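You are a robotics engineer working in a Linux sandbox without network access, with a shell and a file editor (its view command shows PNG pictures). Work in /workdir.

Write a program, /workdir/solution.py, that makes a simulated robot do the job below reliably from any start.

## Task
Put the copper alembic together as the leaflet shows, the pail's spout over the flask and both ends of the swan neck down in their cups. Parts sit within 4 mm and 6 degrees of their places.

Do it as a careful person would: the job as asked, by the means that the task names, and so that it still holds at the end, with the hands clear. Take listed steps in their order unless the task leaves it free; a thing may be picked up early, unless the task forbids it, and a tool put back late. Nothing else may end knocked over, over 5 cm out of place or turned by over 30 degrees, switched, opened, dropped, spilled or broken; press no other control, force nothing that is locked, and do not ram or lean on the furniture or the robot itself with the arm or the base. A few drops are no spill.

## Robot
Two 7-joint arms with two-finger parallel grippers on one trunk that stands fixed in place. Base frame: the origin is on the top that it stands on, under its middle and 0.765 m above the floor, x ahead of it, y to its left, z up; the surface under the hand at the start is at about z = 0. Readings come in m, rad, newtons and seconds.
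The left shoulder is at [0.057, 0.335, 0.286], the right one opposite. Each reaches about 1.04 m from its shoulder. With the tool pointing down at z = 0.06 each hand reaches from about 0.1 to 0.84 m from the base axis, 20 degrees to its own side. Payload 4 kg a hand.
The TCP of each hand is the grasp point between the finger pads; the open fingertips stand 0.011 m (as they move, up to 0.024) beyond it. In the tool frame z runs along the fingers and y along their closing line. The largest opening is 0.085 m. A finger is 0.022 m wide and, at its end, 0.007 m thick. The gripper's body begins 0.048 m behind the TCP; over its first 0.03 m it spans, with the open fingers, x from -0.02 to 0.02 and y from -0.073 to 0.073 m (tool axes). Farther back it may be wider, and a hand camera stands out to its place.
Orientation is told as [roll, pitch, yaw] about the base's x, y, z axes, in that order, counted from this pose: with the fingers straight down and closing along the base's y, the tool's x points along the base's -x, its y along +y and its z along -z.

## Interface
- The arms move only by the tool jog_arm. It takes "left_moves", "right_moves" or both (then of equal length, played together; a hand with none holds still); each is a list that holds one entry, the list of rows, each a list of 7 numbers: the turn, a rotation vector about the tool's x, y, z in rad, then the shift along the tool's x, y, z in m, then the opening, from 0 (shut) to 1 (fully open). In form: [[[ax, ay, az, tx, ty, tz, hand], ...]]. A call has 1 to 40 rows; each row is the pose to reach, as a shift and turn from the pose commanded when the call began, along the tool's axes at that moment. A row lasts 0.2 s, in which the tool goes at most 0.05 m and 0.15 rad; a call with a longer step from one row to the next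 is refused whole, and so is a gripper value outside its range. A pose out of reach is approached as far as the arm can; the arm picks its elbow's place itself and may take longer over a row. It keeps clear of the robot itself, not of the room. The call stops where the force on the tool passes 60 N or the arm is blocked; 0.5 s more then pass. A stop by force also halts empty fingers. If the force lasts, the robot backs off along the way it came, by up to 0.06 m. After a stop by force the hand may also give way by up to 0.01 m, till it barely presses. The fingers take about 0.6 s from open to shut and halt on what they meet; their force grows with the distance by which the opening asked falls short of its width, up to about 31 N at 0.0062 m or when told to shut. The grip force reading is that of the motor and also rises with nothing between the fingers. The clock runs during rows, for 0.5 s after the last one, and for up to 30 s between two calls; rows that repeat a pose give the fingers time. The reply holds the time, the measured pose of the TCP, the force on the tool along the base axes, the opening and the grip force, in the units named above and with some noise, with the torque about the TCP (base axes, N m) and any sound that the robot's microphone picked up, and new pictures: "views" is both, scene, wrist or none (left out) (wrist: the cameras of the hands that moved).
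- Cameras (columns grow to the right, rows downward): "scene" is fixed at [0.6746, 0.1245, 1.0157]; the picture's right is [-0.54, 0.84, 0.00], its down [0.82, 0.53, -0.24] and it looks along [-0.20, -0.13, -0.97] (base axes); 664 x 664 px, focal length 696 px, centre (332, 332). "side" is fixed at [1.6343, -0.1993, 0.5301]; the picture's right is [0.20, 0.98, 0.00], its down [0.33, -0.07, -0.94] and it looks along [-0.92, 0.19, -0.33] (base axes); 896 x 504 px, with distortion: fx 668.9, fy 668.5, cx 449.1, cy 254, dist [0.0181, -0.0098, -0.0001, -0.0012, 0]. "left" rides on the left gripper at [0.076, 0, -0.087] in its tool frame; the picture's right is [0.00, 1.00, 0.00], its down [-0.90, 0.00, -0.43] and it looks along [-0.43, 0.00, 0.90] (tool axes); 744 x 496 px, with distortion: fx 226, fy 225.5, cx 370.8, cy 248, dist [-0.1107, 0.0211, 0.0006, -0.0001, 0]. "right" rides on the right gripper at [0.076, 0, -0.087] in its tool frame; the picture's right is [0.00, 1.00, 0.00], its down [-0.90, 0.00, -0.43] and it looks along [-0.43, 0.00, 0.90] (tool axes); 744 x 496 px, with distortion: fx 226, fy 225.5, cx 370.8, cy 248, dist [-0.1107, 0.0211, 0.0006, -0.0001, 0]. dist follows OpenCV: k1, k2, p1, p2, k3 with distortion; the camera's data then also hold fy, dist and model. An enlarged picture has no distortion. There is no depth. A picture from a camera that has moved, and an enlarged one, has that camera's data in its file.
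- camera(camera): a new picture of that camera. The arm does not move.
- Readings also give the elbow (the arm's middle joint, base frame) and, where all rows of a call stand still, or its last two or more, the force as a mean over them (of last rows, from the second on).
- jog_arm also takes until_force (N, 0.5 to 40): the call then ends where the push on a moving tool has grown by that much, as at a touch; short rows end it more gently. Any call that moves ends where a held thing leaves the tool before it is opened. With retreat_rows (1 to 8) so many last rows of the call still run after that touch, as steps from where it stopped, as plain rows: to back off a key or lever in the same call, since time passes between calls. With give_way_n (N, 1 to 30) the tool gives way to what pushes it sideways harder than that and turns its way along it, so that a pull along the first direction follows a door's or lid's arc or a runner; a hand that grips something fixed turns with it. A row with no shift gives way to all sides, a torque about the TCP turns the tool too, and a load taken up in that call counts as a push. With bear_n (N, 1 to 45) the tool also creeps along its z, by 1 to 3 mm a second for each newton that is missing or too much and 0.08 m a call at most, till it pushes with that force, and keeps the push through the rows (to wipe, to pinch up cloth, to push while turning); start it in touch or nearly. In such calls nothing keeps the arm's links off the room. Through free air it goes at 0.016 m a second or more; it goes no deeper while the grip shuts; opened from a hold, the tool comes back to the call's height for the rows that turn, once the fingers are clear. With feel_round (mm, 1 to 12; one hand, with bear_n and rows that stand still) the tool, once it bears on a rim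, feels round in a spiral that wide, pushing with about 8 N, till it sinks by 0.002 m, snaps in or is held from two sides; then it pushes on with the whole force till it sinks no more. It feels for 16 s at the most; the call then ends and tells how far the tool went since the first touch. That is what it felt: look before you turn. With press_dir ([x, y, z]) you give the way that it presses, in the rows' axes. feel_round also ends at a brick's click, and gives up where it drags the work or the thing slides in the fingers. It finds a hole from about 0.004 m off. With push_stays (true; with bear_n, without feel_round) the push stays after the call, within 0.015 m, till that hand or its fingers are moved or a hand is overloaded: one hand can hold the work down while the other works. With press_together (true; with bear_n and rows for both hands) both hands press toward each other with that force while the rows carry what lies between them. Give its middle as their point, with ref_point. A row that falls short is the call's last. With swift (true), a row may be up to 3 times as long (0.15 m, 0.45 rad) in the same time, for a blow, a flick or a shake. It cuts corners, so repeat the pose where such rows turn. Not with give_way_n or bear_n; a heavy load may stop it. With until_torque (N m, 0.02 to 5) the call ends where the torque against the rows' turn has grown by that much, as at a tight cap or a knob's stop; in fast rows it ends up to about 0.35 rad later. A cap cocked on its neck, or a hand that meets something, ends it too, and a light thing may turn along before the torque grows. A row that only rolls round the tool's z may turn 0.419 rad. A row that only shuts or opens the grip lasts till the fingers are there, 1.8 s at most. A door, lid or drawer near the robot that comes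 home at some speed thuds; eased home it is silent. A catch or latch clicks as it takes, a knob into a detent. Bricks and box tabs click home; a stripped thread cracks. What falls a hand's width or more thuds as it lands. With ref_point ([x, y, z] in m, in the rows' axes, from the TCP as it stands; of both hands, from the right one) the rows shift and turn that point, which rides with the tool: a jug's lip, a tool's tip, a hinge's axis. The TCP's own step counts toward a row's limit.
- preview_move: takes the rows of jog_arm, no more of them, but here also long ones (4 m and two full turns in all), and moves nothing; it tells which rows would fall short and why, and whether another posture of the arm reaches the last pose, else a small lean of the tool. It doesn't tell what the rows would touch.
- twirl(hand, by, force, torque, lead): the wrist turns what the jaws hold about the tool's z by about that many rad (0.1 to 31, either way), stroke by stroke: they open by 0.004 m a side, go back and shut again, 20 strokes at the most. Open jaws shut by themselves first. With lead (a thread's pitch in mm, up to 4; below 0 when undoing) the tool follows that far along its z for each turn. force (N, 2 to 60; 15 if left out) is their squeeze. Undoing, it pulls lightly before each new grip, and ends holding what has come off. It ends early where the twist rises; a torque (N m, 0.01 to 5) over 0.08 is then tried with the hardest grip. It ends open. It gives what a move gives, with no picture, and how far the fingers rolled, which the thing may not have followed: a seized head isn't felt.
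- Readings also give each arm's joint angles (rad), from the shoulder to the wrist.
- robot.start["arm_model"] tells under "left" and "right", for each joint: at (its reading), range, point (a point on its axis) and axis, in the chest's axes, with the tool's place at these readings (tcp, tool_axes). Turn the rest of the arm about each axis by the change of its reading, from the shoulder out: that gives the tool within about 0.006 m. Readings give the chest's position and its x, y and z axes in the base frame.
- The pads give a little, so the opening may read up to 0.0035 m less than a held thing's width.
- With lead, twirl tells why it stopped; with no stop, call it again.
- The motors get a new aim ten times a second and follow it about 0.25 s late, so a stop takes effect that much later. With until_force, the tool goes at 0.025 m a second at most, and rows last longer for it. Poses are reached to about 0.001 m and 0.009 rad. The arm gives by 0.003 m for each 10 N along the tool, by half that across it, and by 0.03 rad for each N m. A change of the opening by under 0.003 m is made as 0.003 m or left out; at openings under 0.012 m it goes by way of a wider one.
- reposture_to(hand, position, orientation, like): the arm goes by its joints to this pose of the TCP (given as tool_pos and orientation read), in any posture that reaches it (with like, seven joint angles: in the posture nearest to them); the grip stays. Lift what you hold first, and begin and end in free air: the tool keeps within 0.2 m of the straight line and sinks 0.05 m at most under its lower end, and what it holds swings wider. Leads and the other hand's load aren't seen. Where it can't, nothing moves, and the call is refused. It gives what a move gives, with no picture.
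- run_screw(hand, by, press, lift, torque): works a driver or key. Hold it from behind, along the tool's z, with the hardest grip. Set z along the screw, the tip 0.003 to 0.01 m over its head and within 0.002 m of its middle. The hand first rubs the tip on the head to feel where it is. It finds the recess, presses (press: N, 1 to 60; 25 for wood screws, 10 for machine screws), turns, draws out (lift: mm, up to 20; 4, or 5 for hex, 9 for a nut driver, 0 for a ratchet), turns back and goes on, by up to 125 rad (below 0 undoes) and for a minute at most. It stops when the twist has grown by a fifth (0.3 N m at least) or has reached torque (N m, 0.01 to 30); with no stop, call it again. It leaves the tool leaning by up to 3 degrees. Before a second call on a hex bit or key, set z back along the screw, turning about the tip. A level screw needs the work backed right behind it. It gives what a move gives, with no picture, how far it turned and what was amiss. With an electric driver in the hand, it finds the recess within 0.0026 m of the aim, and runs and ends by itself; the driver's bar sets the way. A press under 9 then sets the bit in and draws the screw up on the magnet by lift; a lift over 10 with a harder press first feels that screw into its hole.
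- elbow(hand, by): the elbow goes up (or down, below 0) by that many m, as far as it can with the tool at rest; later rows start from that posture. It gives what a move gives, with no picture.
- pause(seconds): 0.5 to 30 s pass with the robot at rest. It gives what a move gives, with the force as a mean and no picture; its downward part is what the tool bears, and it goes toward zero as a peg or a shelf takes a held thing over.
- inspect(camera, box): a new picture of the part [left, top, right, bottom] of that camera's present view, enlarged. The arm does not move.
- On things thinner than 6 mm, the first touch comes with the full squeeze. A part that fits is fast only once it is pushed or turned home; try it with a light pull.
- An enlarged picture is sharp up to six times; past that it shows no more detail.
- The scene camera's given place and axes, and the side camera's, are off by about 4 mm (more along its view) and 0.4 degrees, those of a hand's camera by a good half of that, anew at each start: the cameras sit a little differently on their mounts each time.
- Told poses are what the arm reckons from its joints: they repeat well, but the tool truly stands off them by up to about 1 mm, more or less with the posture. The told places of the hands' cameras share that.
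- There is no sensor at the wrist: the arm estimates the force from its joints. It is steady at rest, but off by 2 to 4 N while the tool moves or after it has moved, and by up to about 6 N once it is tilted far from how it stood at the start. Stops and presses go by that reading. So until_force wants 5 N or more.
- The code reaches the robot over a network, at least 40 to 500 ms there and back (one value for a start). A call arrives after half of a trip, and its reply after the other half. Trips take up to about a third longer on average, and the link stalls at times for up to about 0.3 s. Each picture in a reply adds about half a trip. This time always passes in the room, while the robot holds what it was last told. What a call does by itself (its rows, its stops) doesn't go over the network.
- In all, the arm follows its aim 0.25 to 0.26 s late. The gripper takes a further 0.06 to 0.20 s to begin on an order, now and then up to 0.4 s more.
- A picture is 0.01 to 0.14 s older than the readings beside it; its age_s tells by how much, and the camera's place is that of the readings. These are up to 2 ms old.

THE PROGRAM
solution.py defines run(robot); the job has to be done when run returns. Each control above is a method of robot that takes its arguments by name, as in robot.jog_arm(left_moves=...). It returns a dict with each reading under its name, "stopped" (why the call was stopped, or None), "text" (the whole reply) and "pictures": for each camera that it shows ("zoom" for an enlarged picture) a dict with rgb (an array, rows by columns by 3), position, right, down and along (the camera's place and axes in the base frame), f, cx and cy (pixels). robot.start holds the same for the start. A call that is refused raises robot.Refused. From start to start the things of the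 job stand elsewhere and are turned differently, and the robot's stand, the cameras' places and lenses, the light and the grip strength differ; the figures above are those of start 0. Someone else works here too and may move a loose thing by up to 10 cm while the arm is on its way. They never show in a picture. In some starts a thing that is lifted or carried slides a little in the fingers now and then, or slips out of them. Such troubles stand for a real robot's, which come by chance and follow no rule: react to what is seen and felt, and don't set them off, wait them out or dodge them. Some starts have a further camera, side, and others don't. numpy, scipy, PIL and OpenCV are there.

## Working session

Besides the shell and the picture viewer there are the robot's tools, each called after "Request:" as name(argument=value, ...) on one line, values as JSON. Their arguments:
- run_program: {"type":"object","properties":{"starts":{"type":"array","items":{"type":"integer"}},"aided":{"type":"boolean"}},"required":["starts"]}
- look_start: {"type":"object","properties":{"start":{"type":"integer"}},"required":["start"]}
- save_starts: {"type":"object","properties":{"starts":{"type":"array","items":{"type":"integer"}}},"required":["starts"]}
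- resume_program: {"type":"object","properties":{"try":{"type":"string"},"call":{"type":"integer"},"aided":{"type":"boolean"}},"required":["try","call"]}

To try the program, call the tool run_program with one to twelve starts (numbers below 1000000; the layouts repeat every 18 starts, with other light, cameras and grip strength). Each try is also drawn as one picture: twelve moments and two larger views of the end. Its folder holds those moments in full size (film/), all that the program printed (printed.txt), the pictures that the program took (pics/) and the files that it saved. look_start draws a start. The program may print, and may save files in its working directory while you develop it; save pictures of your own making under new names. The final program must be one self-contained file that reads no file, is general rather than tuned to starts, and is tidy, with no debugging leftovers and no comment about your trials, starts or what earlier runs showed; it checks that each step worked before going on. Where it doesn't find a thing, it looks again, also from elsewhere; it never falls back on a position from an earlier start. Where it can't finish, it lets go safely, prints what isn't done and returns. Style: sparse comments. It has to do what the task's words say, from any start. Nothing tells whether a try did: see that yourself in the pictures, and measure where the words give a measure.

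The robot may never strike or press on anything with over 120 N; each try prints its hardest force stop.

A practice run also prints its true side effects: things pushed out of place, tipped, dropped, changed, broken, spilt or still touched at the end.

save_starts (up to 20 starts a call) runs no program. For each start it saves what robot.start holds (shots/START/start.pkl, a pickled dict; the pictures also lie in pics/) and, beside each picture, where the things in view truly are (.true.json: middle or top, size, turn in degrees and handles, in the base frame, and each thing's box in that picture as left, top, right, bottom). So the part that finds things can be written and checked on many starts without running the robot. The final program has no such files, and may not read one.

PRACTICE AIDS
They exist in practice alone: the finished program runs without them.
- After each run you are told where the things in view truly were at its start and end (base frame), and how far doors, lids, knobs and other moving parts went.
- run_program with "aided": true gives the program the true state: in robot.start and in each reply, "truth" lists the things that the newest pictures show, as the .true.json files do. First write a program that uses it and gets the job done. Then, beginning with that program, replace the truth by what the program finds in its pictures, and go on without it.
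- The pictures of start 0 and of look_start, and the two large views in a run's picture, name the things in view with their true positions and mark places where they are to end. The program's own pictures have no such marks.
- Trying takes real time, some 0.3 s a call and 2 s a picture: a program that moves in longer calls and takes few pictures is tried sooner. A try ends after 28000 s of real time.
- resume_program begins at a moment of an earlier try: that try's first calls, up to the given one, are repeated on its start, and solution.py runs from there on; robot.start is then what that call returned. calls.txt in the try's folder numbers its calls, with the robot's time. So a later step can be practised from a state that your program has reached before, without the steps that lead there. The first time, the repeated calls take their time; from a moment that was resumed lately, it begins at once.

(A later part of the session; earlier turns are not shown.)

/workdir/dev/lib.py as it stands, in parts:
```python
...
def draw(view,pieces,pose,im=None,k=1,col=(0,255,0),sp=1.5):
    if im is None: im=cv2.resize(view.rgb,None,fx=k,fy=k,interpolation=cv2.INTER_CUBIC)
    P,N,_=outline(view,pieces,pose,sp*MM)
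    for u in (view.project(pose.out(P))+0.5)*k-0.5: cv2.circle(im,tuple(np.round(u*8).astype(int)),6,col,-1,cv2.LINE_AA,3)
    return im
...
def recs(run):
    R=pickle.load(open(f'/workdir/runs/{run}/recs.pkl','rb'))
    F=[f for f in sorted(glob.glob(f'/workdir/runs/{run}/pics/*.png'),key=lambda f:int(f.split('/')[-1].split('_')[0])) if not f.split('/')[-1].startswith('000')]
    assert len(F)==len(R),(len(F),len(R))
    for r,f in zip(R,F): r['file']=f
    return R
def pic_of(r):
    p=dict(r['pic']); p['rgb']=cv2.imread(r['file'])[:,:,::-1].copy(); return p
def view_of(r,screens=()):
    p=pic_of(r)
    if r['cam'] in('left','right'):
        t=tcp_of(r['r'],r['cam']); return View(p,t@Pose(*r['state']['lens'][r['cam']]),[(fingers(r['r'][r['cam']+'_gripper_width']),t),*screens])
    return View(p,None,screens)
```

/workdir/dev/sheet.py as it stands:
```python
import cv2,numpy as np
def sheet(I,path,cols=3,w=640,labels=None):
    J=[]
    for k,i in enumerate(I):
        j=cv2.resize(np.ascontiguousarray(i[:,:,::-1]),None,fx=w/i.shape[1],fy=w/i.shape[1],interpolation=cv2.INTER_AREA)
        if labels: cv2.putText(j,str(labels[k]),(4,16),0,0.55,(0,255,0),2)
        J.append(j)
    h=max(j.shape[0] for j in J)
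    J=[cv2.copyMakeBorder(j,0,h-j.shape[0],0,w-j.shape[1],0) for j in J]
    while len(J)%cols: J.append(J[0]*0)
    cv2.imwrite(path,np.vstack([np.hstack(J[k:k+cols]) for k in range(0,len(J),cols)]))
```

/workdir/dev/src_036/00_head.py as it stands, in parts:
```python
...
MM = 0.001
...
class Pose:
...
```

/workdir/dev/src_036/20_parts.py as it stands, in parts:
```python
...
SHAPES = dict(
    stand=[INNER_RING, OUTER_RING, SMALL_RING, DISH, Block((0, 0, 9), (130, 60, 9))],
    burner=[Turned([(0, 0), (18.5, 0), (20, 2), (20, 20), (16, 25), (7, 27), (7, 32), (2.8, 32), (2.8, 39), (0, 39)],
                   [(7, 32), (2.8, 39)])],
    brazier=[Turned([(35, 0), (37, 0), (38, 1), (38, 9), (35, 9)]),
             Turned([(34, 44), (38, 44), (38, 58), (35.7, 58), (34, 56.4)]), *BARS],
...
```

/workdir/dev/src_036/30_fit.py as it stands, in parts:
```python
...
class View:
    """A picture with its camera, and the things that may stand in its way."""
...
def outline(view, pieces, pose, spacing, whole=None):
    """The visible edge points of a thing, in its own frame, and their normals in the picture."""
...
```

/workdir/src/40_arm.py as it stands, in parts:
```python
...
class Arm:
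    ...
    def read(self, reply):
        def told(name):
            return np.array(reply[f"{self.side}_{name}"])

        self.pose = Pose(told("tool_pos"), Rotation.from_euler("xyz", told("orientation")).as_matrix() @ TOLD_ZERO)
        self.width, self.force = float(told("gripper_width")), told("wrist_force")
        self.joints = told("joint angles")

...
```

```bash
cd /workdir && cat src/70_table.py; cat build.sh; cat dev/tail.py 2>/dev/null | head -150
```

```text
# ---------------------------------------------------------------- what is on the table, and how to handle it

FURNITURE = "stand", "tray", "second_tray", "leaflet"
TILTS = np.radians([0, 10, 20, 30, 40, 50, -10, -20, -30])
HEADINGS = np.radians(range(0, 360, 15))


@dataclass
class Plan:
    name: str
    arm: Arm
    width: float          # of the part between the pads
    held: Pose            # the part in the tool's frame
    away: Pose            # where the tool is clear of the part, in that frame
    stance: Pose = None   # how the part is turned at its new place
    spot: Pose = None     # that place, unless it is the seat

    @property
    def load(self):
        return self.held.out(skin(self.name, 6 * MM))

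    @property
    def pinch(self):
        """The point of the part between the pads."""
        return self.held.into((fingertip(self.width) - 7 * MM) * UP)

    @property
    def result(self):
        """How the part comes to rest on its spot."""
        place = self.spot @ self.stance
        return Pose(self.spot.p, leaning(place.R, 0)) if place.lean < rocking(self.name) + 0.1 else place

    def tool(self, pose, above=0.0):
        """Where the TCP is with the part at that pose, or so high over it."""
        return (pose @ self.held.inv()).moved(above * UP)


def standing_grasps(name, pose):
    """Ways to take a part at its grip: the pose of the TCP, the shift that leads away from it, and the width."""
    part = PARTS[name]
    rise = max(height_of(name) - (part.grip - 40) * MM, 0.06) * pose.R[:, 2]
    for heading in (0, np.pi) if name == "neck" else HEADINGS - pose.yaw:
        for tilt in TILTS:
            tips = max(part.grip - 7, part.floor + 7 * abs(np.sin(tilt)) + 4 * (1 - np.cos(tilt)))
            R = attitude(heading, tilt)
            tcp = (tips + 6 * np.cos(tilt)) * MM * UP - R[:, 2] * (fingertip(part.width * MM) - 6 * MM)
            yield pose @ Pose(tcp, R), rise, part.width * MM


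def pinches(name, pose):
    """Where the pads can close on a fallen part, and along which line: across it, or from end to end."""
    for hold in PARTS[name].holds:
        axis = pose.R @ turn([0, np.radians(hold.slant), 0]) @ UP
        for closing in (turn(roll * axis) @ unit(np.cross(UP, axis)) for roll in np.radians(range(-90, 90, 18))):
            if abs(closing[2]) < 0.65:
                yield pose.out([hold.aside * MM, 0, hold.height * MM]), closing, hold.width * MM
    if height_of(name) < OPEN - 9 * MM:
        axis, points = pose.R[:, 2], skin(name, 3 * MM)
        rim = min(points[np.abs(points[:, 2] - end) < MM, 1].max() for end in (0, height_of(name)))
        yield pose.out(middle_of(name)) + (rim - 3 * MM) * unit(UP - axis[2] * axis), axis, height_of(name)


def fallen_grasps(name, pose, room):
    """The same for a part that lies; the fingertips keep just off the ground, here and wherever it is laid down."""
    points = pose.out(skin(name, 3 * MM))
    for middle, closing, width in pinches(name, pose):
        upward = unit(UP - closing[2] * closing)
        hand = fingers(width + 2 * MM)
        corners = np.array([(x, y * (width / 2 + gap), fingertip(width))
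                            for x in (0.011, -0.011) for y in (1, -1) for gap in (3 * MM, 13 * MM)])
        for y in (closing, -closing):
            for tilt in np.radians(range(-45, 70, 5)):
                z = -turn(tilt * y) @ upward
                tool = Pose(middle - (fingertip(width) - 9 * MM) * z, np.stack([np.cross(y, z), y, z], 1))
                below = points[:, 2].min() + 2 * MM - tool.out(corners)[:, 2].min()
                tool = tool.moved(max(room.lift(tool.out(corners), 2 * MM), below) * upward)
                overlap, inside = np.max((middle - tool.out(corners)) @ upward), tool.into(points)
                if overlap > 2.5 * MM and not any(block.contains(inside).any() for block in hand):
                    yield tool, -0.065 * z, width


def leaning(R, lean):
    """The attitude after a turn about a level axis that leaves this lean."""
    return turn(unit(np.cross(UP, R[:, 2])) * (lean - Pose(R=R).lean)) @ R


def rocking(name):
    """A lean from which a part safely rocks back onto its foot."""
    return np.arcsin(24 * MM / height_of(name))


class Table:
    """The poses of the things by name, and how far the parts have got."""

    def __init__(self, things=(), flowers=None):
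        self.things, self.flowers = dict(things), flowers
        self.placed, self.seated = set(), set()   # let go on their seats; seen to sit right
        self.unsure = {}                          # placed but not seen since, in the stand's frame

    def remaining(self):
        return [name for name in PARTS if name not in self.seated]

    def ghosts(self):
        return {name: self.things["stand"] @ pose for name, pose in self.unsure.items() if "stand" in self.things}

    def room(self, *without):
        things = self.ghosts() | self.things
        return Room({name: pose for name, pose in things.items() if name not in without}, self.flowers)

    def screens(self, *without):
        return [(SHAPES[name], pose) for name, pose in self.things.items() if name not in without]

    def trays(self):
        return [pose for name, pose in self.things.items() if SHAPES[name] is TRAY]

    def floor(self, point):
        return 8 * MM * any(np.all(np.abs(tray.into(point)[:2]) < [0.12, 0.15]) for tray in self.trays())

    def ground(self, point):
        return max(self.floor(point), 18 * MM * np.all(np.abs(self.things["stand"].into(point)[:2]) < [0.127, 0.057]))

    def cover(self, name):
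        """The topmost of the parts that have been placed over this one's seat, or None."""
        for other in list(PARTS)[:list(PARTS).index(name):-1]:
            if other in self.placed:
                points = self.things[other].out(skin(other, 8 * MM)) - self.seat(name).p
                if np.hypot(*points.T[:2]).min() < 0.012:
                    return self.cover(other) or other

    def seat(self, name):
        """Where the part belongs, given where the things under it were last seen."""
        part = PARTS[name]
        seat = Pose(self.things[part.base].p).spun(self.things["stand"].yaw) @ Pose(np.array(part.seat) * MM)
        if name == "neck":
            first, second = self.things["helmet"].p, self.things["coil"].p
            seat = Pose([*(first + second)[:2] / 2, seat.p[2]]).spun(np.arctan2(*(second - first)[1::-1]))
        return seat

    def leads(self, name, relief):
        if name in FURNITURE or name == "neck":
            stances = [Pose(12 * MM * UP * (name == "neck")).spun(angle) for angle in np.radians(range(0, 360, 2))]
        else:
            stances = [Pose(), Pose(8 * MM * UP)]
        leads = []
        for score, pose in relief.candidates(body_of(name), stances, 50):
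            if len(stances) == 2:
                pose.p[2] = self.floor(pose.p)
            leads.append(Lead(name, pose, score, relief.views))
        return sorted((lead for lead in leads if lead.views), key=lambda lead: -lead.score * lead.tint ** 0.5)

    def lying_neck(self, relief):
        """Where the neck seems to lie on its side, if anywhere. It is too thin to stand out as a newcomer."""
        room, leads = self.room("rack"), []
        for lean in (np.pi / 2, -np.pi / 2):
            ways = [way.moved(7 * MM * UP) for way in stances("neck", turn([lean, 0, 0]), np.radians(range(0, 360, 3)))]
            for score, pose in relief.candidates(SHAPES["neck"], ways, 10):
                leads.append(Lead("neck", pose, score, relief.views))
        leads = [lead for lead in leads if lead.views and room.taken(lead.points) < 0.35 and lead.merit > 0.85]
        return [lead.pose.out(middle_of("neck")) for lead in sorted(leads, key=lambda lead: -lead.merit)[:1]]

    def fit(self, name, spot, views):
        """The best fit of a part to close pictures of a place, however it stands or lies there."""
        part, room, pivot, body = PARTS[name], self.room(name, "rack"), middle_of(name), body_of(name)
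        shell = np.vstack([piece.skin(5 * MM) for piece in body])
        wide, near = disc(40, 2.5, [0, 4, 8, 13, 18, 22]) * MM, disc(5.1, 1, range(-6, 7)) * MM
        swings = 0.08 * disc(1.5, 1, [-1, 0, 1] if name == "neck" else [0])

        def possible(pose, slack):
            points = pose.out(shell)
            lowest = points[points[:, 2].argmin()]
            nested = name in self.placed and apart(pose, self.things[name])[0] < 8 * MM
            return (np.linalg.norm((pose.out(pivot) - spot)[:2]) < 0.06 and (nested or room.sunk(points) < 0.25)
                    and lowest[2] > self.ground(lowest) - slack and room.lift(points, 6 * MM) > 0
                    and likeness(views, name, pose) > 0.01)

        def ranked(pieces, poses, shifts, blur=0.6 * MM):
            fits = [probe(views, pieces, pose, shifts, blur) for pose in poses]
            return [fit.pose for fit in sorted(fits, key=lambda fit: -fit.evidence)]

        def judged(pieces, start):
            pose = refine(views, pieces, start, FREE, (2, 1.5, 1, 0.6), pivot).pose
            singles = [refine([view], pieces, pose, [MM] * 3 + [0] * 3, (1.5, 1, 0.6)) for view in views]
            seen = np.array([single.seen for single in singles])
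            evidence = seen @ [single.evidence for single in singles] / max(seen.sum(), 2)
            return Fit(pose, evidence * possible(pose, 5 * MM))

        def swung(pose, share):
            return ranked(body, (pose @ Pose(pivot, turn(share * swing)) @ Pose(-pivot) for swing in swings), near)

        def best(starts):
            return max((judged(body, start) for start in starts), key=lambda fit: fit.evidence).pose

        guesses = ranked(body, (stance.moved(spot * [1, 1, 0]) for stance in attitudes(name)), wide, 1.2 * MM)
        guesses = islice((swung(guess, 1)[0] for guess in guesses if possible(guess, 9 * MM)), 24)
        pose = best(ranked(body, guesses, near)[:10] + [self.things.get(name, Pose(spot * [1, 1, 0]))])
        pose = best(swung(pose, 0.5)[:4] + [pose])
        if name == "coil":   # turning it looks much like shifting it
            pose = ranked(SHAPES[name], map(pose.spun, HEADINGS), near)[0]
        elif part.mark and name != "neck":
            pose = swivel(views, part.mark, SHAPES[name], pose, np.radians(np.arange(0, 360 / part.ways, 4)))
        return judged(SHAPES[name], pose)

    def search(self, names, relief, bar):
        """Places the things one by one, the surest first, as long as their merit passes the bar."""
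        leads = {name: self.leads(name, relief) for name in names}
        while leads:
            room = self.room("rack")
            for view in relief.views:
                view.screens[1:] = self.screens()
            free = ([lead for lead in row if room.taken(lead.points) < 0.15][:3] for row in leads.values())
            best = max(sum(free, []), key=lambda lead: lead.merit, default=None)
            if best is None or best.merit < bar:
                return
            self.things[best.name] = best.pose
            self.unsure.pop(best.name, None)
            del leads[best.name]

    def plans(self, arms, name, goals):
        """For each goal that can be had, a spot (None for the seat) with a choice of stances:
        the arm, grip and stance that leave most room, both where the part is and there."""
        pose, room = self.things[name], self.room(name)

        def cost(arm, tool, opening, away, rise):
            tilt, roll = np.arcsin(tool.R[2, :2])
            if abs(roll) > 0.8 or not (arm.posture(tool @ away) and arm.posture(tool.moved(rise * UP))):
                return np.inf
            slant = 0.5 * tilt ** 2 - 0.15 * min(tilt, 0) + 4 * roll ** 4
            return room.strain(arm, tool, hand_points(min(opening, OPEN))) + slant

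        @cache
        def open_to(arm, tool, away):
            return room.has_way(arm, arm.rest, tool @ away, hand_points(OPEN))

        def passable(plan, tool, there, rise):
            body = np.vstack([hand_points(plan.width), plan.load])
            return (open_to(plan.arm, tool, plan.away) and open_to(plan.arm, there, plan.away)
                    and room.has_way(plan.arm, tool, there.moved(rise * UP), body))

        grasps = fallen_grasps(name, pose, room) if pose.lean > FALLEN else standing_grasps(name, pose)
        picks = [(cost(arm, tool, width + 12 * MM, Pose(away @ tool.R), 0.07) - 0.5 * arm.sign * pose.p[1], tool,
                  Plan(name, arm, width, tool.inv() @ pose, Pose(away @ tool.R)))
                 for tool, away, width in grasps for arm in arms]
        picks = sorted((pick for pick in picks if pick[0] < np.inf), key=lambda pick: pick[0])
        for spot, choice in goals:
            place, rise = (spot, 0.03) if spot else (self.seat(name), PARTS[name].depth * MM + 0.06)
            best, least = None, np.inf
            for first, tool, plan in picks:
                if first >= least or plan.tool(place @ choice[0]).R[2, 2] > -0.2:
                    continue
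                for stance in choice:
                    there = plan.tool(place @ stance)
                    total = first + 0.05 * apart(tool, there)[1]
                    if total < least:
                        total += cost(plan.arm, there, plan.width + 7 * MM, plan.away, rise)
                    if total < least and (pose.lean < FALLEN or passable(plan, tool, there, rise)):
                        best, least = replace(plan, stance=stance, spot=spot), total
            if best:
                yield best

    def free_spots(self, name):
        """Level places in and between the trays where the part can stand, the roomiest first."""
        room, points = self.room(name), skin(name, 8 * MM)
        inside = [(x, y, 0) for x in (-0.08, 0.08) for y in (-0.11, 0.11)]
        corners = np.vstack([tray.out(inside) for tray in self.trays()])
        hull = cv2.convexHull(np.float32(corners[:, :2]))
        others = np.array([pose.p for other, pose in self.things.items() if other in PARTS and other != name])
        spots = []
        for x in np.arange(corners[:, 0].min(), corners[:, 0].max(), 0.02):
            for y in np.arange(corners[:, 1].min(), corners[:, 1].max(), 0.02):
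                spot = np.array([x, y, self.floor([x, y, 0])])
                if cv2.pointPolygonTest(hull, (x, y), False) > 0 and room.lift(points + spot, 0.02) < 0.021:
                    spots.append(spot)
        spots.sort(key=lambda spot: 0.1 * np.linalg.norm(spot - self.things[name].p)
                   - min(np.linalg.norm((others - spot)[:, :2], axis=1).min(), 0.16))
        kept = []
        for spot in spots:
            if all(np.linalg.norm(spot - other.p) > 0.075 for other in kept):
                kept.append(Pose(spot))
        return kept

    def shifts(self, arms, name):
        """Plans that stand the part on a free spot. A fallen one may be let go leaning a little, to rock upright."""
        pose = self.things[name]
        leans, spots = np.linspace(0, rocking(name), 3 if pose.lean > FALLEN else 1), self.free_spots(name)
        yield from self.plans(arms, name, ((spot, stances(name, leaning(pose.R, lean), HEADINGS))
                                           for lean in leans for spot in spots))

    def turns(self, arms, name):
        """Plans that lay a fallen part down elsewhere, turned another way; on its side if it stands on its head."""
        pose, room, points = self.things[name], self.room(name), skin(name, 8 * MM)
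        if pose.lean < 2.8:
            choices = [[way] for way in stances(name, pose.R, HEADINGS[::3])]
        else:
            choices = [stances(name, turn([np.pi / 2, 0, 0]) @ turn(spin * UP), HEADINGS[::2]) for spin in HEADINGS]
        goals = ((spot, [way for way in choice if room.lift((spot @ way).out(points), 0.01) < 0.012])
                 for spot in self.free_spots(name) for choice in choices if apart(spot @ choice[0], pose)[0] > 0.02)
        yield from self.plans(arms, name, (goal for goal in goals if goal[1]))

    def advance(self, arms, name):
        """The plan that seats a part, or first stands it up; None if there is no room for that."""
        if name != "neck" and self.things[name].lean > FALLEN:
            return next(self.shifts(arms, name), None)
        ways = [Pose().spun(angle) for angle in np.linspace(0, 2 * np.pi, PARTS[name].ways, False)]
        return next(self.plans(arms, name, [(None, ways)]), None)

    def detour(self, arms, name):
        """A move of a neighbour, or of the part itself, after which the part can advance; else any move of the part."""
        loose = [other for other in PARTS if other in self.things and other not in (*self.placed, name, "neck")]
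        loose.sort(key=lambda other: apart(self.things[name], self.things[other])[0])
        options = [self.shifts(arms, other) for other in loose[:3]]
        if self.things[name].lean > FALLEN:
            options.insert(0, self.turns(arms, name))
        elif name != "neck":
            options.append(self.shifts(arms, name))
        anyhow = None
        for plan in (plan for plans in options for plan in islice(plans, 24)):
            if Table({**self.things, plan.name: plan.result}, self.flowers).advance(arms, name):
                return plan
            anyhow = anyhow or (plan.name == name and plan)
        if anyhow:
            return anyhow
        raise Trouble(f"there is no room to handle the {name}")
#!/bin/bash
cd /workdir; cat src/*.py > solution.py; for f in "$@"; do cat dev/$f.py >> solution.py; done; python -c "import ast;ast.parse(open('/workdir/solution.py').read())"


# ================= development only
import pickle, time as _time, traceback
np.set_printoptions(precision=1,suppress=True,linewidth=250)
NAMES=dict(burner='spirit burner',brazier='iron brazier ring',boiler='copper boiler',sieve='brass sieve',column='lavender column',helmet='onion helmet',flask='blue glass flask',pail='cooling pail',coil='cooling coil',neck='swan neck',stand='alembic stand',leaflet='alembic leaflet')
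LOG=open('log.txt','w'); TRUTH={}; RECS=[]; TAG=['']; NOW=[0.0]; CALLS=[0]; LAST={}; JUST=[None]
def log(*a): print(f'[{CALLS[0]} {NOW[0]:.0f}s]',*a,file=LOG,flush=True)
def true_pose(n):
    if NAMES.get(n) not in TRUTH: return None
    t=TRUTH[NAMES[n]]; c=np.array(t['centre']); c[2]=t['foot_top_z'][0]; a=np.radians(t['yaw'])
    if n=='pail': c-=0.016*bearing(a)
    return Pose(c,turn(UP*a))
class Spy:
    def __init__(s,robot): s.robot=robot; s.start=robot.start; s.Refused=robot.Refused; s.note(robot.start,'start',{})
    def note(s,r,name,kw):
        NOW[0]=r.get('time',NOW[0])
        if 'left_tool_pos' in r: LAST.update({k:v for k,v in r.items() if k not in('pictures','truth','arm_model')})
        for t in r.get('truth') or []:
            if t['name'] not in NAMES.values() and not t['name'].startswith('flower'): continue
            o=TRUTH.get(t['name'])
            if o and (np.abs(np.subtract(o['centre'],t['centre'])).max()>0.0025 or abs(o['tilt']-t['tilt'])>1) and not (JOB[0] and JOB[0].carried and NAMES[JOB[0].carried.name]==t['name']) and not (t['name']==JUST[0] and not JUST.__setitem__(0,None)): log('   MOVED',t['name'],o['centre'],o['yaw'],'->',t['centre'],t['yaw'],t['tilt'])
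            TRUTH[t['name']]=t
        if r.get('stopped') or 'reach' in r['text'] or 'sound' in r['text'] or 'thud' in r['text']: log('   !!',name,r.get('stopped'),[l[:160] for l in r['text'].split('\n') if not l.startswith(('time','left_','right_','chest','stopped','left joints','right joints'))],'at',r.get('left_tool_pos') if 'left_moves' in kw else r.get('right_tool_pos'),'rows',len((kw.get('left_moves') or kw.get('right_moves') or [[]])[0]))
        if name!='start':
            for c,p in (r.get('pictures') or {}).items():
                q=dict(p); q['rgb']=None; q['kind']=c
                RECS.append(dict(cam=kw.get('camera'),tag=TAG[0],call=CALLS[0],pic=q,r=dict(LAST),truth=dict(TRUTH),state=STATE()))
    def __getattr__(s,name):
        def call(**kw):
            CALLS[0]+=1
            t=_time.time()
            try: r=getattr(s.robot,name)(**kw); SPENT[name]=SPENT.get(name,0)+_time.time()-t
            except s.Refused as e: log('   REFUSED',name,str(e)[:200]); raise
            s.note(r,name,kw); return r
        return call
JOB=[None]; SPENT={}
def STATE():
    j=JOB[0]
    return j and dict(things={n:(p.p,p.R) for n,p in j.table.things.items()},lens={a.side:(a.lens.p,a.lens.R) for a in j.arms},flowers=j.table.flowers,held=j.carried and (j.carried.name,j.carried.held.p.copy(),j.carried.held.R.copy()))
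def hook(cls,name,after,tag=None):
    f=getattr(cls,name,None)
    if f is None: return
    def g(self,*a,**k):
        if tag: old=TAG[0]; TAG[0]=tag(self,*a)
        t=_time.process_time(); before=after(self,None,a,None) if getattr(after,'pre',0) else None
        try: r=f(self,*a,**k)
        except Trouble as e:
            if not getattr(e,'told',0): e.told=1; log('TROUBLE in',name,':',e)
            raise
        except Exception as e:
            if not getattr(e,'told',0): e.told=1; log('EXC',traceback.format_exc()[-900:]); print('EXC',repr(e))
            raise
        finally:
            if tag: TAG[0]=old
        after(self,r,a,before if getattr(after,'pre',0) else _time.process_time()-t); return r
    setattr(cls,name,g)
def vs(n,pose):
    t=true_pose(n)
    return '' if t is None else f'vs truth {(pose.p-t.p)*1e3} yaw {np.degrees(wrap(pose.yaw-t.yaw)):.0f}'
def fs(f): return f'e{f.evidence:.2f} s{f.seen:.2f}'
def d_plan(j,p,a,t):
    if JOB[0].table is not j: return
    if p is None: return log('PLAN',a[1],'none cpu %.1f'%t)
    tool=p.tool(j.things[p.name]); put=p.tool((p.spot or j.seat(p.name))@p.stance); tl=lambda x:np.degrees(np.arcsin(x.R[2,0]))
    log('PLAN' if not p.spot else 'SHIFT',p.name,p.arm.side,np.round(tool.p*1e3),'w%.0f head %.0f->%.0f tilt %.0f->%.0f %s cpu %.1f'%(p.width*1e3,np.degrees(tool.yaw),np.degrees(put.yaw),tl(tool),tl(put),'cost' if j.things[p.name].lean<0.1 else 'FALLEN',t),*([np.round(p.spot.p*1e3),'lean %.0f'%np.degrees(p.stance.lean)] if p.spot else []))
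def d_hand(j,f,a,b):
    if b is None: ALL.clear(); return a[0].held
    f=min(ALL,key=lambda f:apart(f.pose,a[0].arm.pose@a[0].held)[0])
    g=a[0].pinch; h=a[0].held; d=(h.out(g)-b.out(g))*1e3; r=np.degrees(turn_of(h.R@b.R.T))
    log('  hand',f and fs(f),'shift',d,'turn',r,'w %.1f'%(a[0].arm.width*1e3),'SLID' if max(np.abs(d).max()/1.5,np.abs(r).max())>1 else '')
d_hand.pre=1
def d_bel(j,f,a,b):
    if b is None: log('  see',TAG[0],':',a[0],fs(a[1]),'shift',(a[1].pose.p-j.table.things[a[0]].p)*1e3,vs(a[0],a[1].pose)); return 1
d_bel.pre=1
FITS=[]; ALL=[]
_refine=refine
def refine(*a,**k):
    f=_refine(*a,**k); FITS[:]=[f,a[0]]; ALL.append(f); return f
def d_seat(j,r,a,t):
    f=FITS[0]; log('  sits',a[0],r,fs(f),'off',(f.pose.p-j.table.seat(a[0]).p)*1e3,'lean %.1f'%np.degrees(f.pose.lean),vs(a[0],f.pose),TRUTH.get(NAMES[a[0]],{}).get('foot_top_z'))
def d_str(arm,r,a,b):
    if b is None: return arm.joints.copy()
    if np.abs(b-arm.joints).max()>0.05: log('  straighten',arm.side,np.round(b,2).tolist(),'->',np.round(arm.joints,2).tolist())
d_str.pre=1
LEADS=[]
_leads=Table.leads
def leads(self,*a):
    r=_leads(self,*a); LEADS.extend(r); return r
Table.leads=leads
def d_search(tb,r,a,t):
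    out=[]
    for n in a[0]:
        L=sorted([l for l in LEADS if l.name==n and 'merit' in l.__dict__],key=lambda l:-l.merit)
        mine=[l for l in L if tb.things.get(n) is l.pose]; tp=true_pose(n)
        l=(mine or L or [None])[0]
        if l is None: out.append(n+' NOLEAD'); continue
        e=0 if tp is None else np.linalg.norm(l.pose.p-tp.p)*1e3
        out.append(f'{n[:4]} {l.merit*100:.0f}'+('' if mine else ' MISS')+(f' E{e:.0f}' if e>3 else ''))
    LEADS.clear()
    if out: log('SEARCH',a[2],'|'.join(out),'cpu %.0f'%t)
nop=lambda *a:None
hook(Table,'advance',d_plan); hook(Table,'search',d_search); hook(Table,'detour',lambda j,r,a,t:(log('DETOUR'),d_plan(j,r,a,t)))
hook(Job,'believe',d_bel); hook(Job,'in_hand',d_hand); hook(Job,'sits',d_seat,lambda j,n,*a:'sits '+n)
hook(Job,'take',nop,lambda j,p:'take '+p.name); hook(Job,'put',nop,lambda j,p:'put '+p.name)
hook(Job,'look_down',nop,lambda j,n,*a:'examine '+n); hook(Job,'find_parts',nop,lambda j,*a:'survey'); hook(Job,'find_furniture',nop,lambda j,*a:'furniture'); hook(Job,'audit',nop,lambda j:'audit')
hook(Job,'free_hands',nop,lambda j:'free'); hook(Job,'mount',nop); hook(Job,'look',lambda j,r,a,t:t>1 and log('  look cpu %.1f'%t))
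def d_fit(tb,f,a,t):
    n=a[0]; T=TRUTH.get(NAMES[n]); m=f.pose.out(middle_of(n)+[0.0153*(n=='pail'),0,0])
    log('STUDY',n,'e%.2f'%f.evidence,'at',np.round(m*1e3),'lean %.0f'%np.degrees(f.pose.lean),'guess off %.0f'%(np.linalg.norm((a[1]-m)[:2])*1e3),*(['| truth err',np.round((m-T['centre'])*1e3),'tilt',T['tilt']] if T else []),'cpu %.0f'%t)
    RECS[-1]['spot']=a[1]
hook(Table,'fit',d_fit); hook(Job,'study',nop,lambda j,n,*a:'study '+n[0]); hook(Job,'set_down',nop,lambda j,p:'down '+p.name)
_jog=Arm.jog
def jog(arm,poses,**k):
    r=_jog(arm,poses,**k)
    if not r and not k: log('   jog short',arm.side,apart(arm.pose,poses[-1])*[1e3,57.3],'joints',np.round(arm.joints,2).tolist(),'goal',np.round(poses[-1].p*1e3),'rows',len(poses))
    return r
Arm.jog=jog
def d_rel(j,r,a,b):
    if b is None: JUST[0]=NAMES[a[0].name]; return 1
d_rel.pre=1
hook(Job,'release',d_rel)
hook(Arm,'calibrate',lambda arm,f,a,t:log('calib',arm.side,fs(FITS[0]),FITS[0].pose.p*1e3,turn_of(FITS[0].pose.R)*1e3),lambda arm:'calib')
hook(Arm,'straighten',d_str)
_go=Arm.go
def go(arm,*goals,**k):
    lag=(arm.pose.p-arm.aim.p)*1e3; r=_go(arm,*goals,**k)
    if 'until_force' in k: log('  guarded',r,'err',(arm.pose.p-goals[-1].p)*1e3,'F',arm.force,'lag',lag)
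    return r
Arm.go=go
_run=run
def run(robot):
    init=Job.__init__
    def new(self,r): init(self,r); JOB[0]=self
    Job.__init__=new; t=_time.time()
    try: _run(Spy(robot))
    except Exception: log(traceback.format_exc()[-900:]); print('EXC',traceback.format_exc()[-300:])
    log('END real %.0f'%(_time.time()-t),JOB[0].table.seated,{k:round(v) for k,v in SPENT.items()},'cpu %.0f'%_time.process_time())
    pickle.dump(RECS,open('recs.pkl','wb'))
```

```bash
cd /workdir && ls runs/037_start118 | head; ls runs/037_start118/pics | wc -l; ls dev/data/037_start118 | head; ls dev/data/037_start118/pics 2>/dev/null | wc -l; diff <(cat src/*.py) solution.py && echo clean
```

```text
calls.txt
film
film.png
log.txt
pics
printed.txt
recs.pkl
solution.py
296
calls.txt
film
film.png
log.txt
pics
printed.txt
recs.pkl
solution.py
296
clean
```

```bash
cd /workdir && cat > dev/f118.py <<'E'
exec(open('/workdir/dev/lib.py').read())
R=recs('037_start118')
ims=[]
for r in R:
    if r['call'] in (305,308,354,393,440,443):
        th={n:Pose(*p) for n,p in r['state']['things'].items()}
        v=view_of(r,[(SHAPES[n],p) for n,p in th.items() if n not in('flask','rack')])
        v2=view_of(r); 
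        im=draw(v2,SHAPES['flask'],th['flask'],col=(255,0,0)); im=draw(v,SHAPES['flask'],th['flask'],im)
        print(r['call'],r['tag'],v.camera.p,[ (n,round(outline(View(pic_of(r),v.camera,[(SHAPES[n],p)]),SHAPES['flask'],th['flask'],2*MM)[2],2)) for n,p in th.items() if n!='flask' and outline(View(pic_of(r),v.camera,[(SHAPES[n],p)]),SHAPES['flask'],th['flask'],2*MM)[2]<0.99], th['leaflet'].p, np.degrees(th['leaflet'].yaw))
        ims.append(cv2.resize(im,(480,400)))
cv2.imwrite('view/f118.png',np.vstack([np.hstack(ims[:3]),np.hstack(ims[3:])])[:,:,::-1])
E
OMP_NUM_THREADS=1 python dev/f118.py
```

```text
305 take flask [0.35 0.12 0.22] [] [ 0.34 -0.19 -0.  ] 137.53380283070533
308 take flask [0.35 0.12 0.15] [('neck', np.float64(0.0))] [ 0.34 -0.19 -0.  ] 137.53380283070533
354 take flask [0.35 0.12 0.15] [('neck', np.float64(0.1))] [ 0.34 -0.19 -0.  ] 137.53380283070533
393 take flask [0.36 0.11 0.15] [('neck', np.float64(0.0))] [ 0.34 -0.19 -0.  ] 137.53380283070533
440 take flask [0.38 0.1  0.22] [] [ 0.34 -0.19 -0.  ] 137.53380283070533
443 take flask [0.38 0.1  0.15] [('neck', np.float64(0.9))] [ 0.34 -0.19 -0.  ] 137.53380283070533
```

View /workdir/view/f118.png

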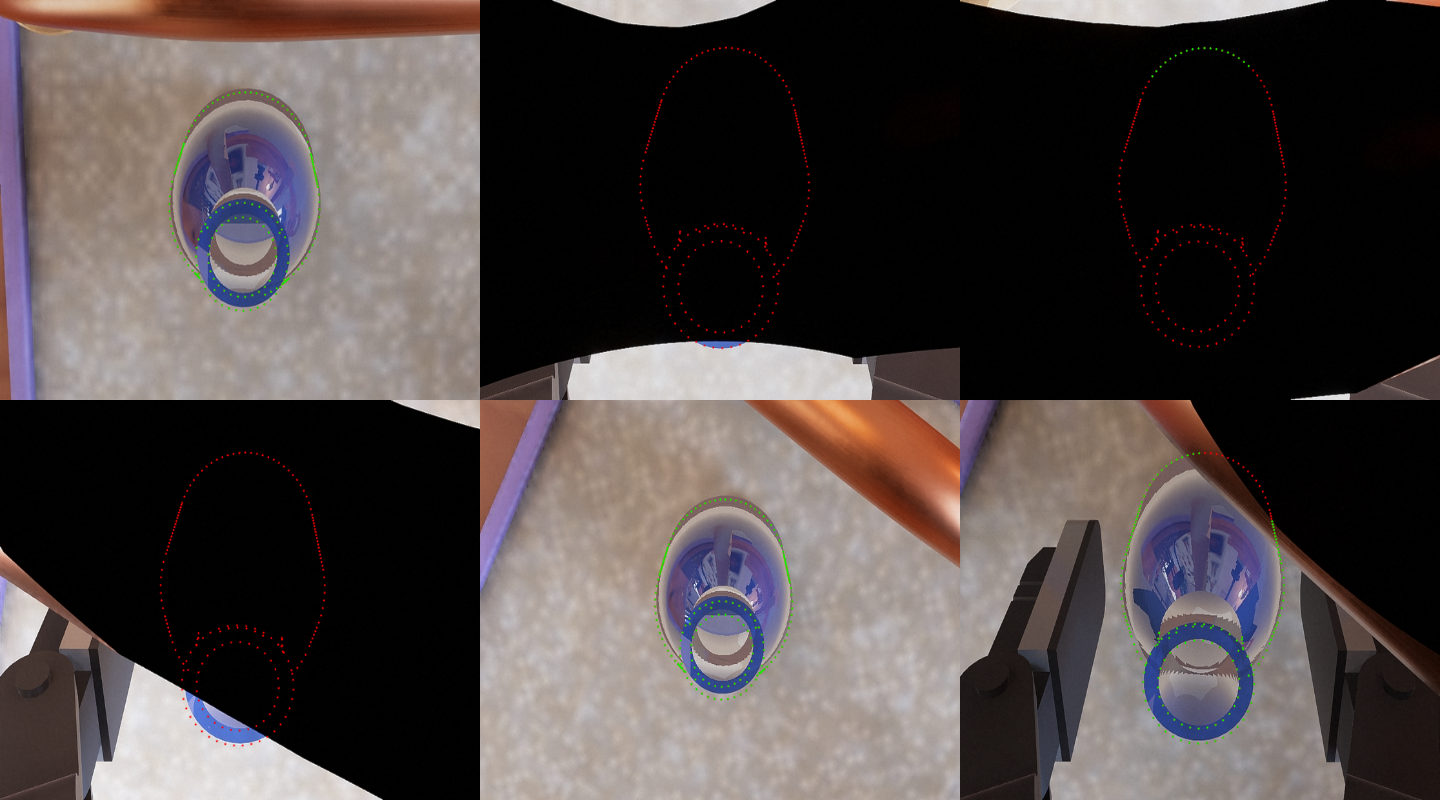

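```bash
cd /workdir && cat dev/twist.py; echo ----; cat dev/t4.py; echo ----; cat dev/t6.py; echo ----; cat dev/end034.py | cut -c1-200 | head -30; grep -h "see take" dev/data/*/log.txt | sed -E 's/.*see take (\w+) .* e([0-9.]+) s([0-9.]+).*/\3 \2 \1/' | sort -n | head -20
```

```text
_take2=Job.take; TWISTED=set()
def take2(self,plan):
    _take2(self,plan)
    if plan.name in ('coil','pail') and plan.name not in TWISTED and not plan.spot:
        TWISTED.add(plan.name)
        k=int(abs(self.table.things['stand'].p[0])*1e6)
        a=[7,-8,14,-20,150,-90][k%6] if plan.name=='coil' else 0
        plan.held=plan.held.spun(np.radians(a)); log('TWIST',plan.name,a)
Job.take=take2
----
from lib import *
import time
def load(k):
    class Rb: start=pickle.load(open(f'/workdir/shots/{k}/start.pkl','rb'))
    return Job(Rb)
LAY=pickle.load(open('/workdir/dev/layouts.pkl','rb'))
def layout(k):
    j=load(0); tb=j.table; tb.things={n:Pose(*p) for n,p in LAY[k][0].items()}; tb.flowers=LAY[k][1]
    return k,j,tb
def tilt(p): return np.degrees(np.arcsin(p.R[2,0]))
if __name__=='__main__':
  for i in range(int(sys.argv[1]),int(sys.argv[2])):
    k,j,tb=layout(i); t=time.time(); out=[]
    for n in PARTS:
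        p=tb.advance(j.arms,n)
        if p is None:
            try:
                q=tb.detour(j.arms,n); out.append(f'DETOUR {q.name} {np.round(q.spot.p*1e3)}'); tb.things[q.name]=q.spot@q.stance; p=tb.advance(j.arms,n)
            except Trouble as e: out.append(n+' NONE')
        if p: out.append(f"{n[:3]} {p.arm.side[0]}{tilt(p.tool(tb.things[n])):.0f}")
        tb.things[n]=tb.seat(n); tb.seated.add(n); tb.placed.add(n)
    print(k,'|'.join(out),'%.0f'%(time.time()-t),flush=True)
----
from t4 import *
import collections
def lying(n,lean,yaw):
    R=turn(np.radians(lean)*np.array([1,0,0]))@turn(UP*np.random.default_rng(int(yaw*100)).choice([-1,1])*2.1*(n=='pail'))
    return stances(n,R,[yaw])[0]
def ways(j,tb,p): return ''
if __name__=='__main__':
  C=collections.defaultdict(collections.Counter)
  for i in range(int(sys.argv[1]),int(sys.argv[2])):
    k,j,tb=layout(i); t=time.time(); out=[]; rng=np.random.default_rng(i)
    for n in PARTS:
        home=tb.things[n]; room=tb.room(n)
        for _ in range(200):
            p=home.p+rng.uniform(0,1)*(tb.seat(n).p-home.p)+rng.normal(0,0.035,3); p[2]=tb.floor(p)
            lean=rng.choice(dict(burner=(132,132,90),boiler=(20,100),sieve=(127,),helmet=(119,),neck=(90,-90),brazier=(90,179.9),column=(90,179.9),pail=(90,179.9)).get(n,(90,))); pose=lying(n,lean,rng.uniform(0,6.28)).moved(p)
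            if room.lift(pose.out(skin(n,4*MM)),0.002)<0.004 and p[2]<0.01: break
        tb.things[n]=pose; s=''
        kind="long"
        for step in range(5):
            q=tb.advance(j.arms,n)
            if q: s+=f'w{q.width*1e3:.0f}{q.arm.side[0]}{tilt(q.tool(tb.things[n])):.0f}>{tilt(q.tool((q.spot or tb.seat(n))@q.stance)):.0f}'+('~' if q.stance.lean>0.01 else '')+ways(j,tb,q); kind='direct' if step==0 else 'detour'; break
            try: q=tb.detour(j.arms,n); s+=f'D({q.name[:3]}{ways(j,tb,q)})'; tb.things[q.name]=q.spot@q.stance
            except Trouble: s+='NONE'; kind='none'; break
        C[n][kind+('!' if '!' in s else '')]+=1
        out.append(f'{n[:3]}{lean} {s}')
        tb.things[n]=tb.seat(n); tb.seated.add(n); tb.placed.add(n)
    print(k,'|'.join(out),'%.0f'%(time.time()-t),flush=True)
  print({n:dict(c) for n,c in C.items()})
----
import numpy as np
# stand(x,y,yaw), burner, helmet, brazier, column, boiler, neck(+yaw), sieve, coil(+yaw), pail(+yaw), flask
D={
96:[(.475,-.075,135),(.523,-.123),(.525,-.123),(.523,-.123),(.524,-.123),(.524,-.122),(.484,-.083,136),(.524,-.122),(.444,-.043,135),(.433,-.032,135),(.402,-.003)],
97:[(.471,-.008,135),(.519,-.056),(.52,-.056),(.52,-.056),(.52,-.056),(.52,-.056),(.479,-.017,135),(.52,-.056),(.44,.022,132),(.429,.034,135),(.398,.064)],
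98:[(.503,-.052,131),(.548,-.103),(.548,-.103),(.548,-.103),(.547,-.103),(.548,-.103),(.512,-.061,131),(.548,-.103),(.475,-.019,129),(.464,-.006,131),(.436,.025)],
99:[(.44,-.04,135),(.488,-.088),(.489,-.087),(.488,-.087),(.488,-.087),(.488,-.087),(.45,-.048,136),(.487,-.088),(.409,-.01,135),(.398,.003,135),(.367,.033)],
100:[(.511,-.04,135),(.559,-.088),(.559,-.087),(.559,-.088),(.559,-.088),(.559,-.087),(.52,-.048,135),(.559,-.087),(.48,-.009,137),(.469,.002,135),(.439,.033)],
101:[(.472,.052,135),(.521,.005),(.523,.005),(.521,.004),(.522,.005),(.522,.004),(.482,.045,136),(.522,.005),(.442,.083,137),(.43,.094,136),(.4,.123)],
102:[(.473,.058,133),(.519,.008),(.521,.009),(.519,.008),(.521,.009),(.52,.008),(.482,.049,134),(.52,.008),(.442,.089,135),(.432,.101,134),(.403,.133)],
103:[(.486,.073,135),(.534,.025),(.534,.025),(.533,.026),(.533,.025),(.533,.026),(.494,.063,135),(.533,.025),(.454,.102,134),(.443,.114,135),(.413,.144)],
104:[(.472,-.087,138),(.523,-.132),(.524,-.132),(.523,-.133),(.523,-.133),(.523,-.133),(.481,-.095,139),(.523,-.132),(.44,-.058,140),(.428,-.047,138),(.397,-.019)],
105:[(.482,-.069,137),(.532,-.116),(.532,-.115),(.531,-.116),(.531,-.115),(.531,-.116),(.49,-.078,138),(.531,-.115),(.449,-.041,139),(.438,-.029,138),(.408,0.0)]}
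N=['burner','helmet','brazier','column','boiler','neck','sieve','coil','pail','flask']
X=dict(burner=-68,helmet=-68,brazier=-68,column=-68,boiler=-68,sieve=-68,neck=-12,coil=44,pail=60,flask=102)
for s,d in D.items():
    a=np.radians(d[0][2]); u=np.array([np.cos(a),np.sin(a)])
    e={n:np.linalg.norm((np.array(p[:2])-d[0][:2])*1e3-X[n]*u) for n,p in zip(N,d[1:])}
    y={n:p[2]-d[0][2] for n,p in zip(N,d[1:]) if len(p)>2}
    w=max(e,key=e.get); print(s,'worst %s %.1f mm'%(w,e[w]),y)
0.00 0.00 flask
0.00 0.00 flask
0.16 0.50 flask
0.28 1.02 pail
0.60 1.27 flask
0.61 0.93 neck
0.61 1.29 flask
0.62 1.41 flask
0.66 0.86 coil
0.66 1.01 coil
0.66 1.03 coil
0.66 1.08 coil
0.66 1.11 coil
0.67 1.06 coil
0.67 1.08 coil
0.68 0.79 neck
0.68 0.99 coil
0.68 1.02 coil
0.69 0.94 coil
0.70 0.85 neck
```

```bash
cd /workdir && grep -h "  hand e" dev/data/*/log.txt | sed -E 's/.*hand e([0-9.]+) s([0-9.]+).*/\2 \1/' | sort -n | head -12 | tr '\n' ';'; echo; grep -h "  sits " dev/data/*/log.txt | sed -E 's/.*sits (\w+) (\w+) e([0-9.]+) s([0-9.]+).*/\4 \3 \1 \2/' | sort -n | head -12 | tr '\n' ';'; echo; grep -h "Setback" dev/data/03[2-7]*/printed.txt | sort | uniq -c | sort -rn
```

```text
0.40 0.97;0.49 1.28;0.52 1.00;0.53 0.92;0.53 0.95;0.53 1.28;0.54 1.25;0.54 1.26;0.54 1.31;0.54 1.34;0.55 1.26;0.55 1.31;
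0.62 0.99 coil True;0.63 1.03 coil True;0.63 1.03 coil True;0.63 1.06 neck True;0.64 0.87 coil True;0.64 0.94 coil True;0.64 1.00 coil True;0.64 1.01 coil True;0.64 1.02 coil True;0.64 1.04 coil True;0.64 1.05 coil True;0.64 1.05 coil True;
     20 Setback: the coil is not where it was.
     10 Setback: the coil does not sit right.
      5 Setback: the neck is not to be seen.
      5 Setback: the flask is not where it was.
      4 Setback: there is no room to handle the neck.
      4 Setback: the pail does not sit right.
      4 Setback: the brazier is not where it was.
      3 Setback: the right arm did not arrive (stopped in row 5 (right hand): the held thing left the tool; the commanded pose is now the measured one).
      2 Setback: the neck is not where it was.
      2 Setback: the left arm did not arrive (stopped in row 9 (left hand): the held thing left the tool; the commanded pose is now the measured one).
      2 Setback: the left arm did not arrive (stopped in row 5 (left hand): the held thing left the tool; the commanded pose is now the measured one).
      2 Setback: the hand met something by the flask.
      2 Setback: the flask is not to be seen.
      2 Setback: the burner is not where it was.
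      1 Setback: the stand is not where it was.
      1 Setback: the sieve is not where it was.
      1 Setback: the sieve does not sit right.
      1 Setback: the right arm did not arrive (stopped in row 9 (right hand): the held thing left the tool; the commanded pose is now the measured one).
      1 Setback: the right arm did not arrive (stopped in row 12 (right hand): the held thing left the tool; the commanded pose is now the measured one).
      1 Setback: the right arm did not arrive (stopped in row 11 (right hand): the held thing left the tool; the commanded pose is now the measured one).
      1 Setback: the right arm did not arrive (stopped in row 10 (right hand): the held thing left the tool; the commanded pose is now the measured one).
      1 Setback: the neck does not go in.
      1 Setback: the left arm did not arrive (stopped in row 7 (left hand): the held thing left the tool; the commanded pose is now the measured one).
      1 Setback: the left arm did not arrive (stopped in row 15 (left hand): the held thing left the tool; the commanded pose is now the measured one).
      1 Setback: the left arm did not arrive (stopped in row 11 (left hand): the held thing left the tool; the commanded pose is now the measured one).
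```

```bash
cd /workdir && grep -c "coil is not where" dev/data/03[2-7]*/printed.txt | grep -v ":0"; grep -c "brazier is not where" dev/data/03[2-7]*/printed.txt | grep -v ":0"; grep -c "pail does not sit" dev/data/03[2-7]*/printed.txt | grep -v ":0"; cp -r src dev/src_037; cd dev; (OMP_NUM_THREADS=1 python t4.py 0 9 > t4a_old.txt &  OMP_NUM_THREADS=1 python t4.py 9 18 > t4b_old.txt; wait); cat t4a_old.txt t4b_old.txt
```

```text
dev/data/036_start112/printed.txt:4
dev/data/036_start116/printed.txt:4
dev/data/036_start117/printed.txt:4
dev/data/036_start118/printed.txt:4
dev/data/036_start119/printed.txt:4
dev/data/032_start85/printed.txt:1
dev/data/033_start92/printed.txt:1
dev/data/034_start103/printed.txt:1
dev/data/035_start110/printed.txt:1
dev/data/036_start112/printed.txt:1
dev/data/036_start116/printed.txt:1
dev/data/036_start119/printed.txt:1
dev/data/036_start120/printed.txt:1
0 bur r20|bra l-0|boi r10|sie l0|col r-10|hel r-0|fla l10|pai l-0|coi l-0|nec l-0 4
1 bur r20|bra r20|boi r10|sie r0|col r-20|hel r0|fla l10|pai l-0|coi l0|nec l10 4
2 bur r10|bra l10|boi r10|sie r-0|col r-20|hel r-0|fla l0|pai l-0|coi l-10|nec l0 4
3 bur r20|bra l-0|boi r10|sie r-0|col r-10|hel r-0|fla l10|pai l0|coi l0|nec l-0 5
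4 bur r30|bra r20|boi l10|sie l0|col r-20|hel r-0|fla l-0|pai l-0|coi l-0|nec l10 4
5 bur l0|bra r20|boi r20|sie l10|col r-20|hel r0|fla l-0|pai l-0|coi l0|nec l-0 3
6 bur l-0|bra r20|boi r10|sie r20|col r-0|hel r-0|fla l10|pai l-0|coi l0|nec l0 3
7 bur r0|bra l20|boi r20|sie l0|col r20|hel r-0|fla l-10|pai l-0|coi l0|nec l0 4
8 bur r0|bra l30|boi r20|sie r10|col r20|hel r-0|fla l10|pai l-0|coi l0|nec l10 3
9 bur r0|bra r10|boi r10|sie r-0|col l10|hel r-0|fla l10|pai l-0|coi l-0|nec l0 4
10 bur l0|bra r20|boi r20|sie r30|col r-10|hel r-0|fla l10|pai l-0|coi l0|nec l-0 3
11 bur l0|bra l40|boi l30|sie l0|col l30|hel r10|fla l-10|pai l-0|coi l0|nec l-0 4
12 bur l30|bra l0|boi r30|sie l10|col l30|hel r10|fla l-0|pai l-0|coi l-0|nec l0 3
13 bur l40|bra l20|boi r20|sie l0|col l30|hel r10|fla l10|pai l0|coi l0|nec l0 4
14 bur r20|bra r0|boi r10|sie l0|col r-10|hel r0|fla l10|pai l-0|coi l-0|nec l10 4
15 bur r-0|bra l10|boi r10|sie r-0|col r-10|hel r-0|fla l10|pai l-0|coi l0|nec l-0 3
16 bur l10|bra r30|boi r20|sie r0|col r-20|hel r-0|fla l-0|pai l-0|coi l-0|nec l-0 5
17 bur r20|bra r10|boi r10|sie l0|col r-20|hel r-0|fla l10|pai l0|coi l0|nec l-0 4
```

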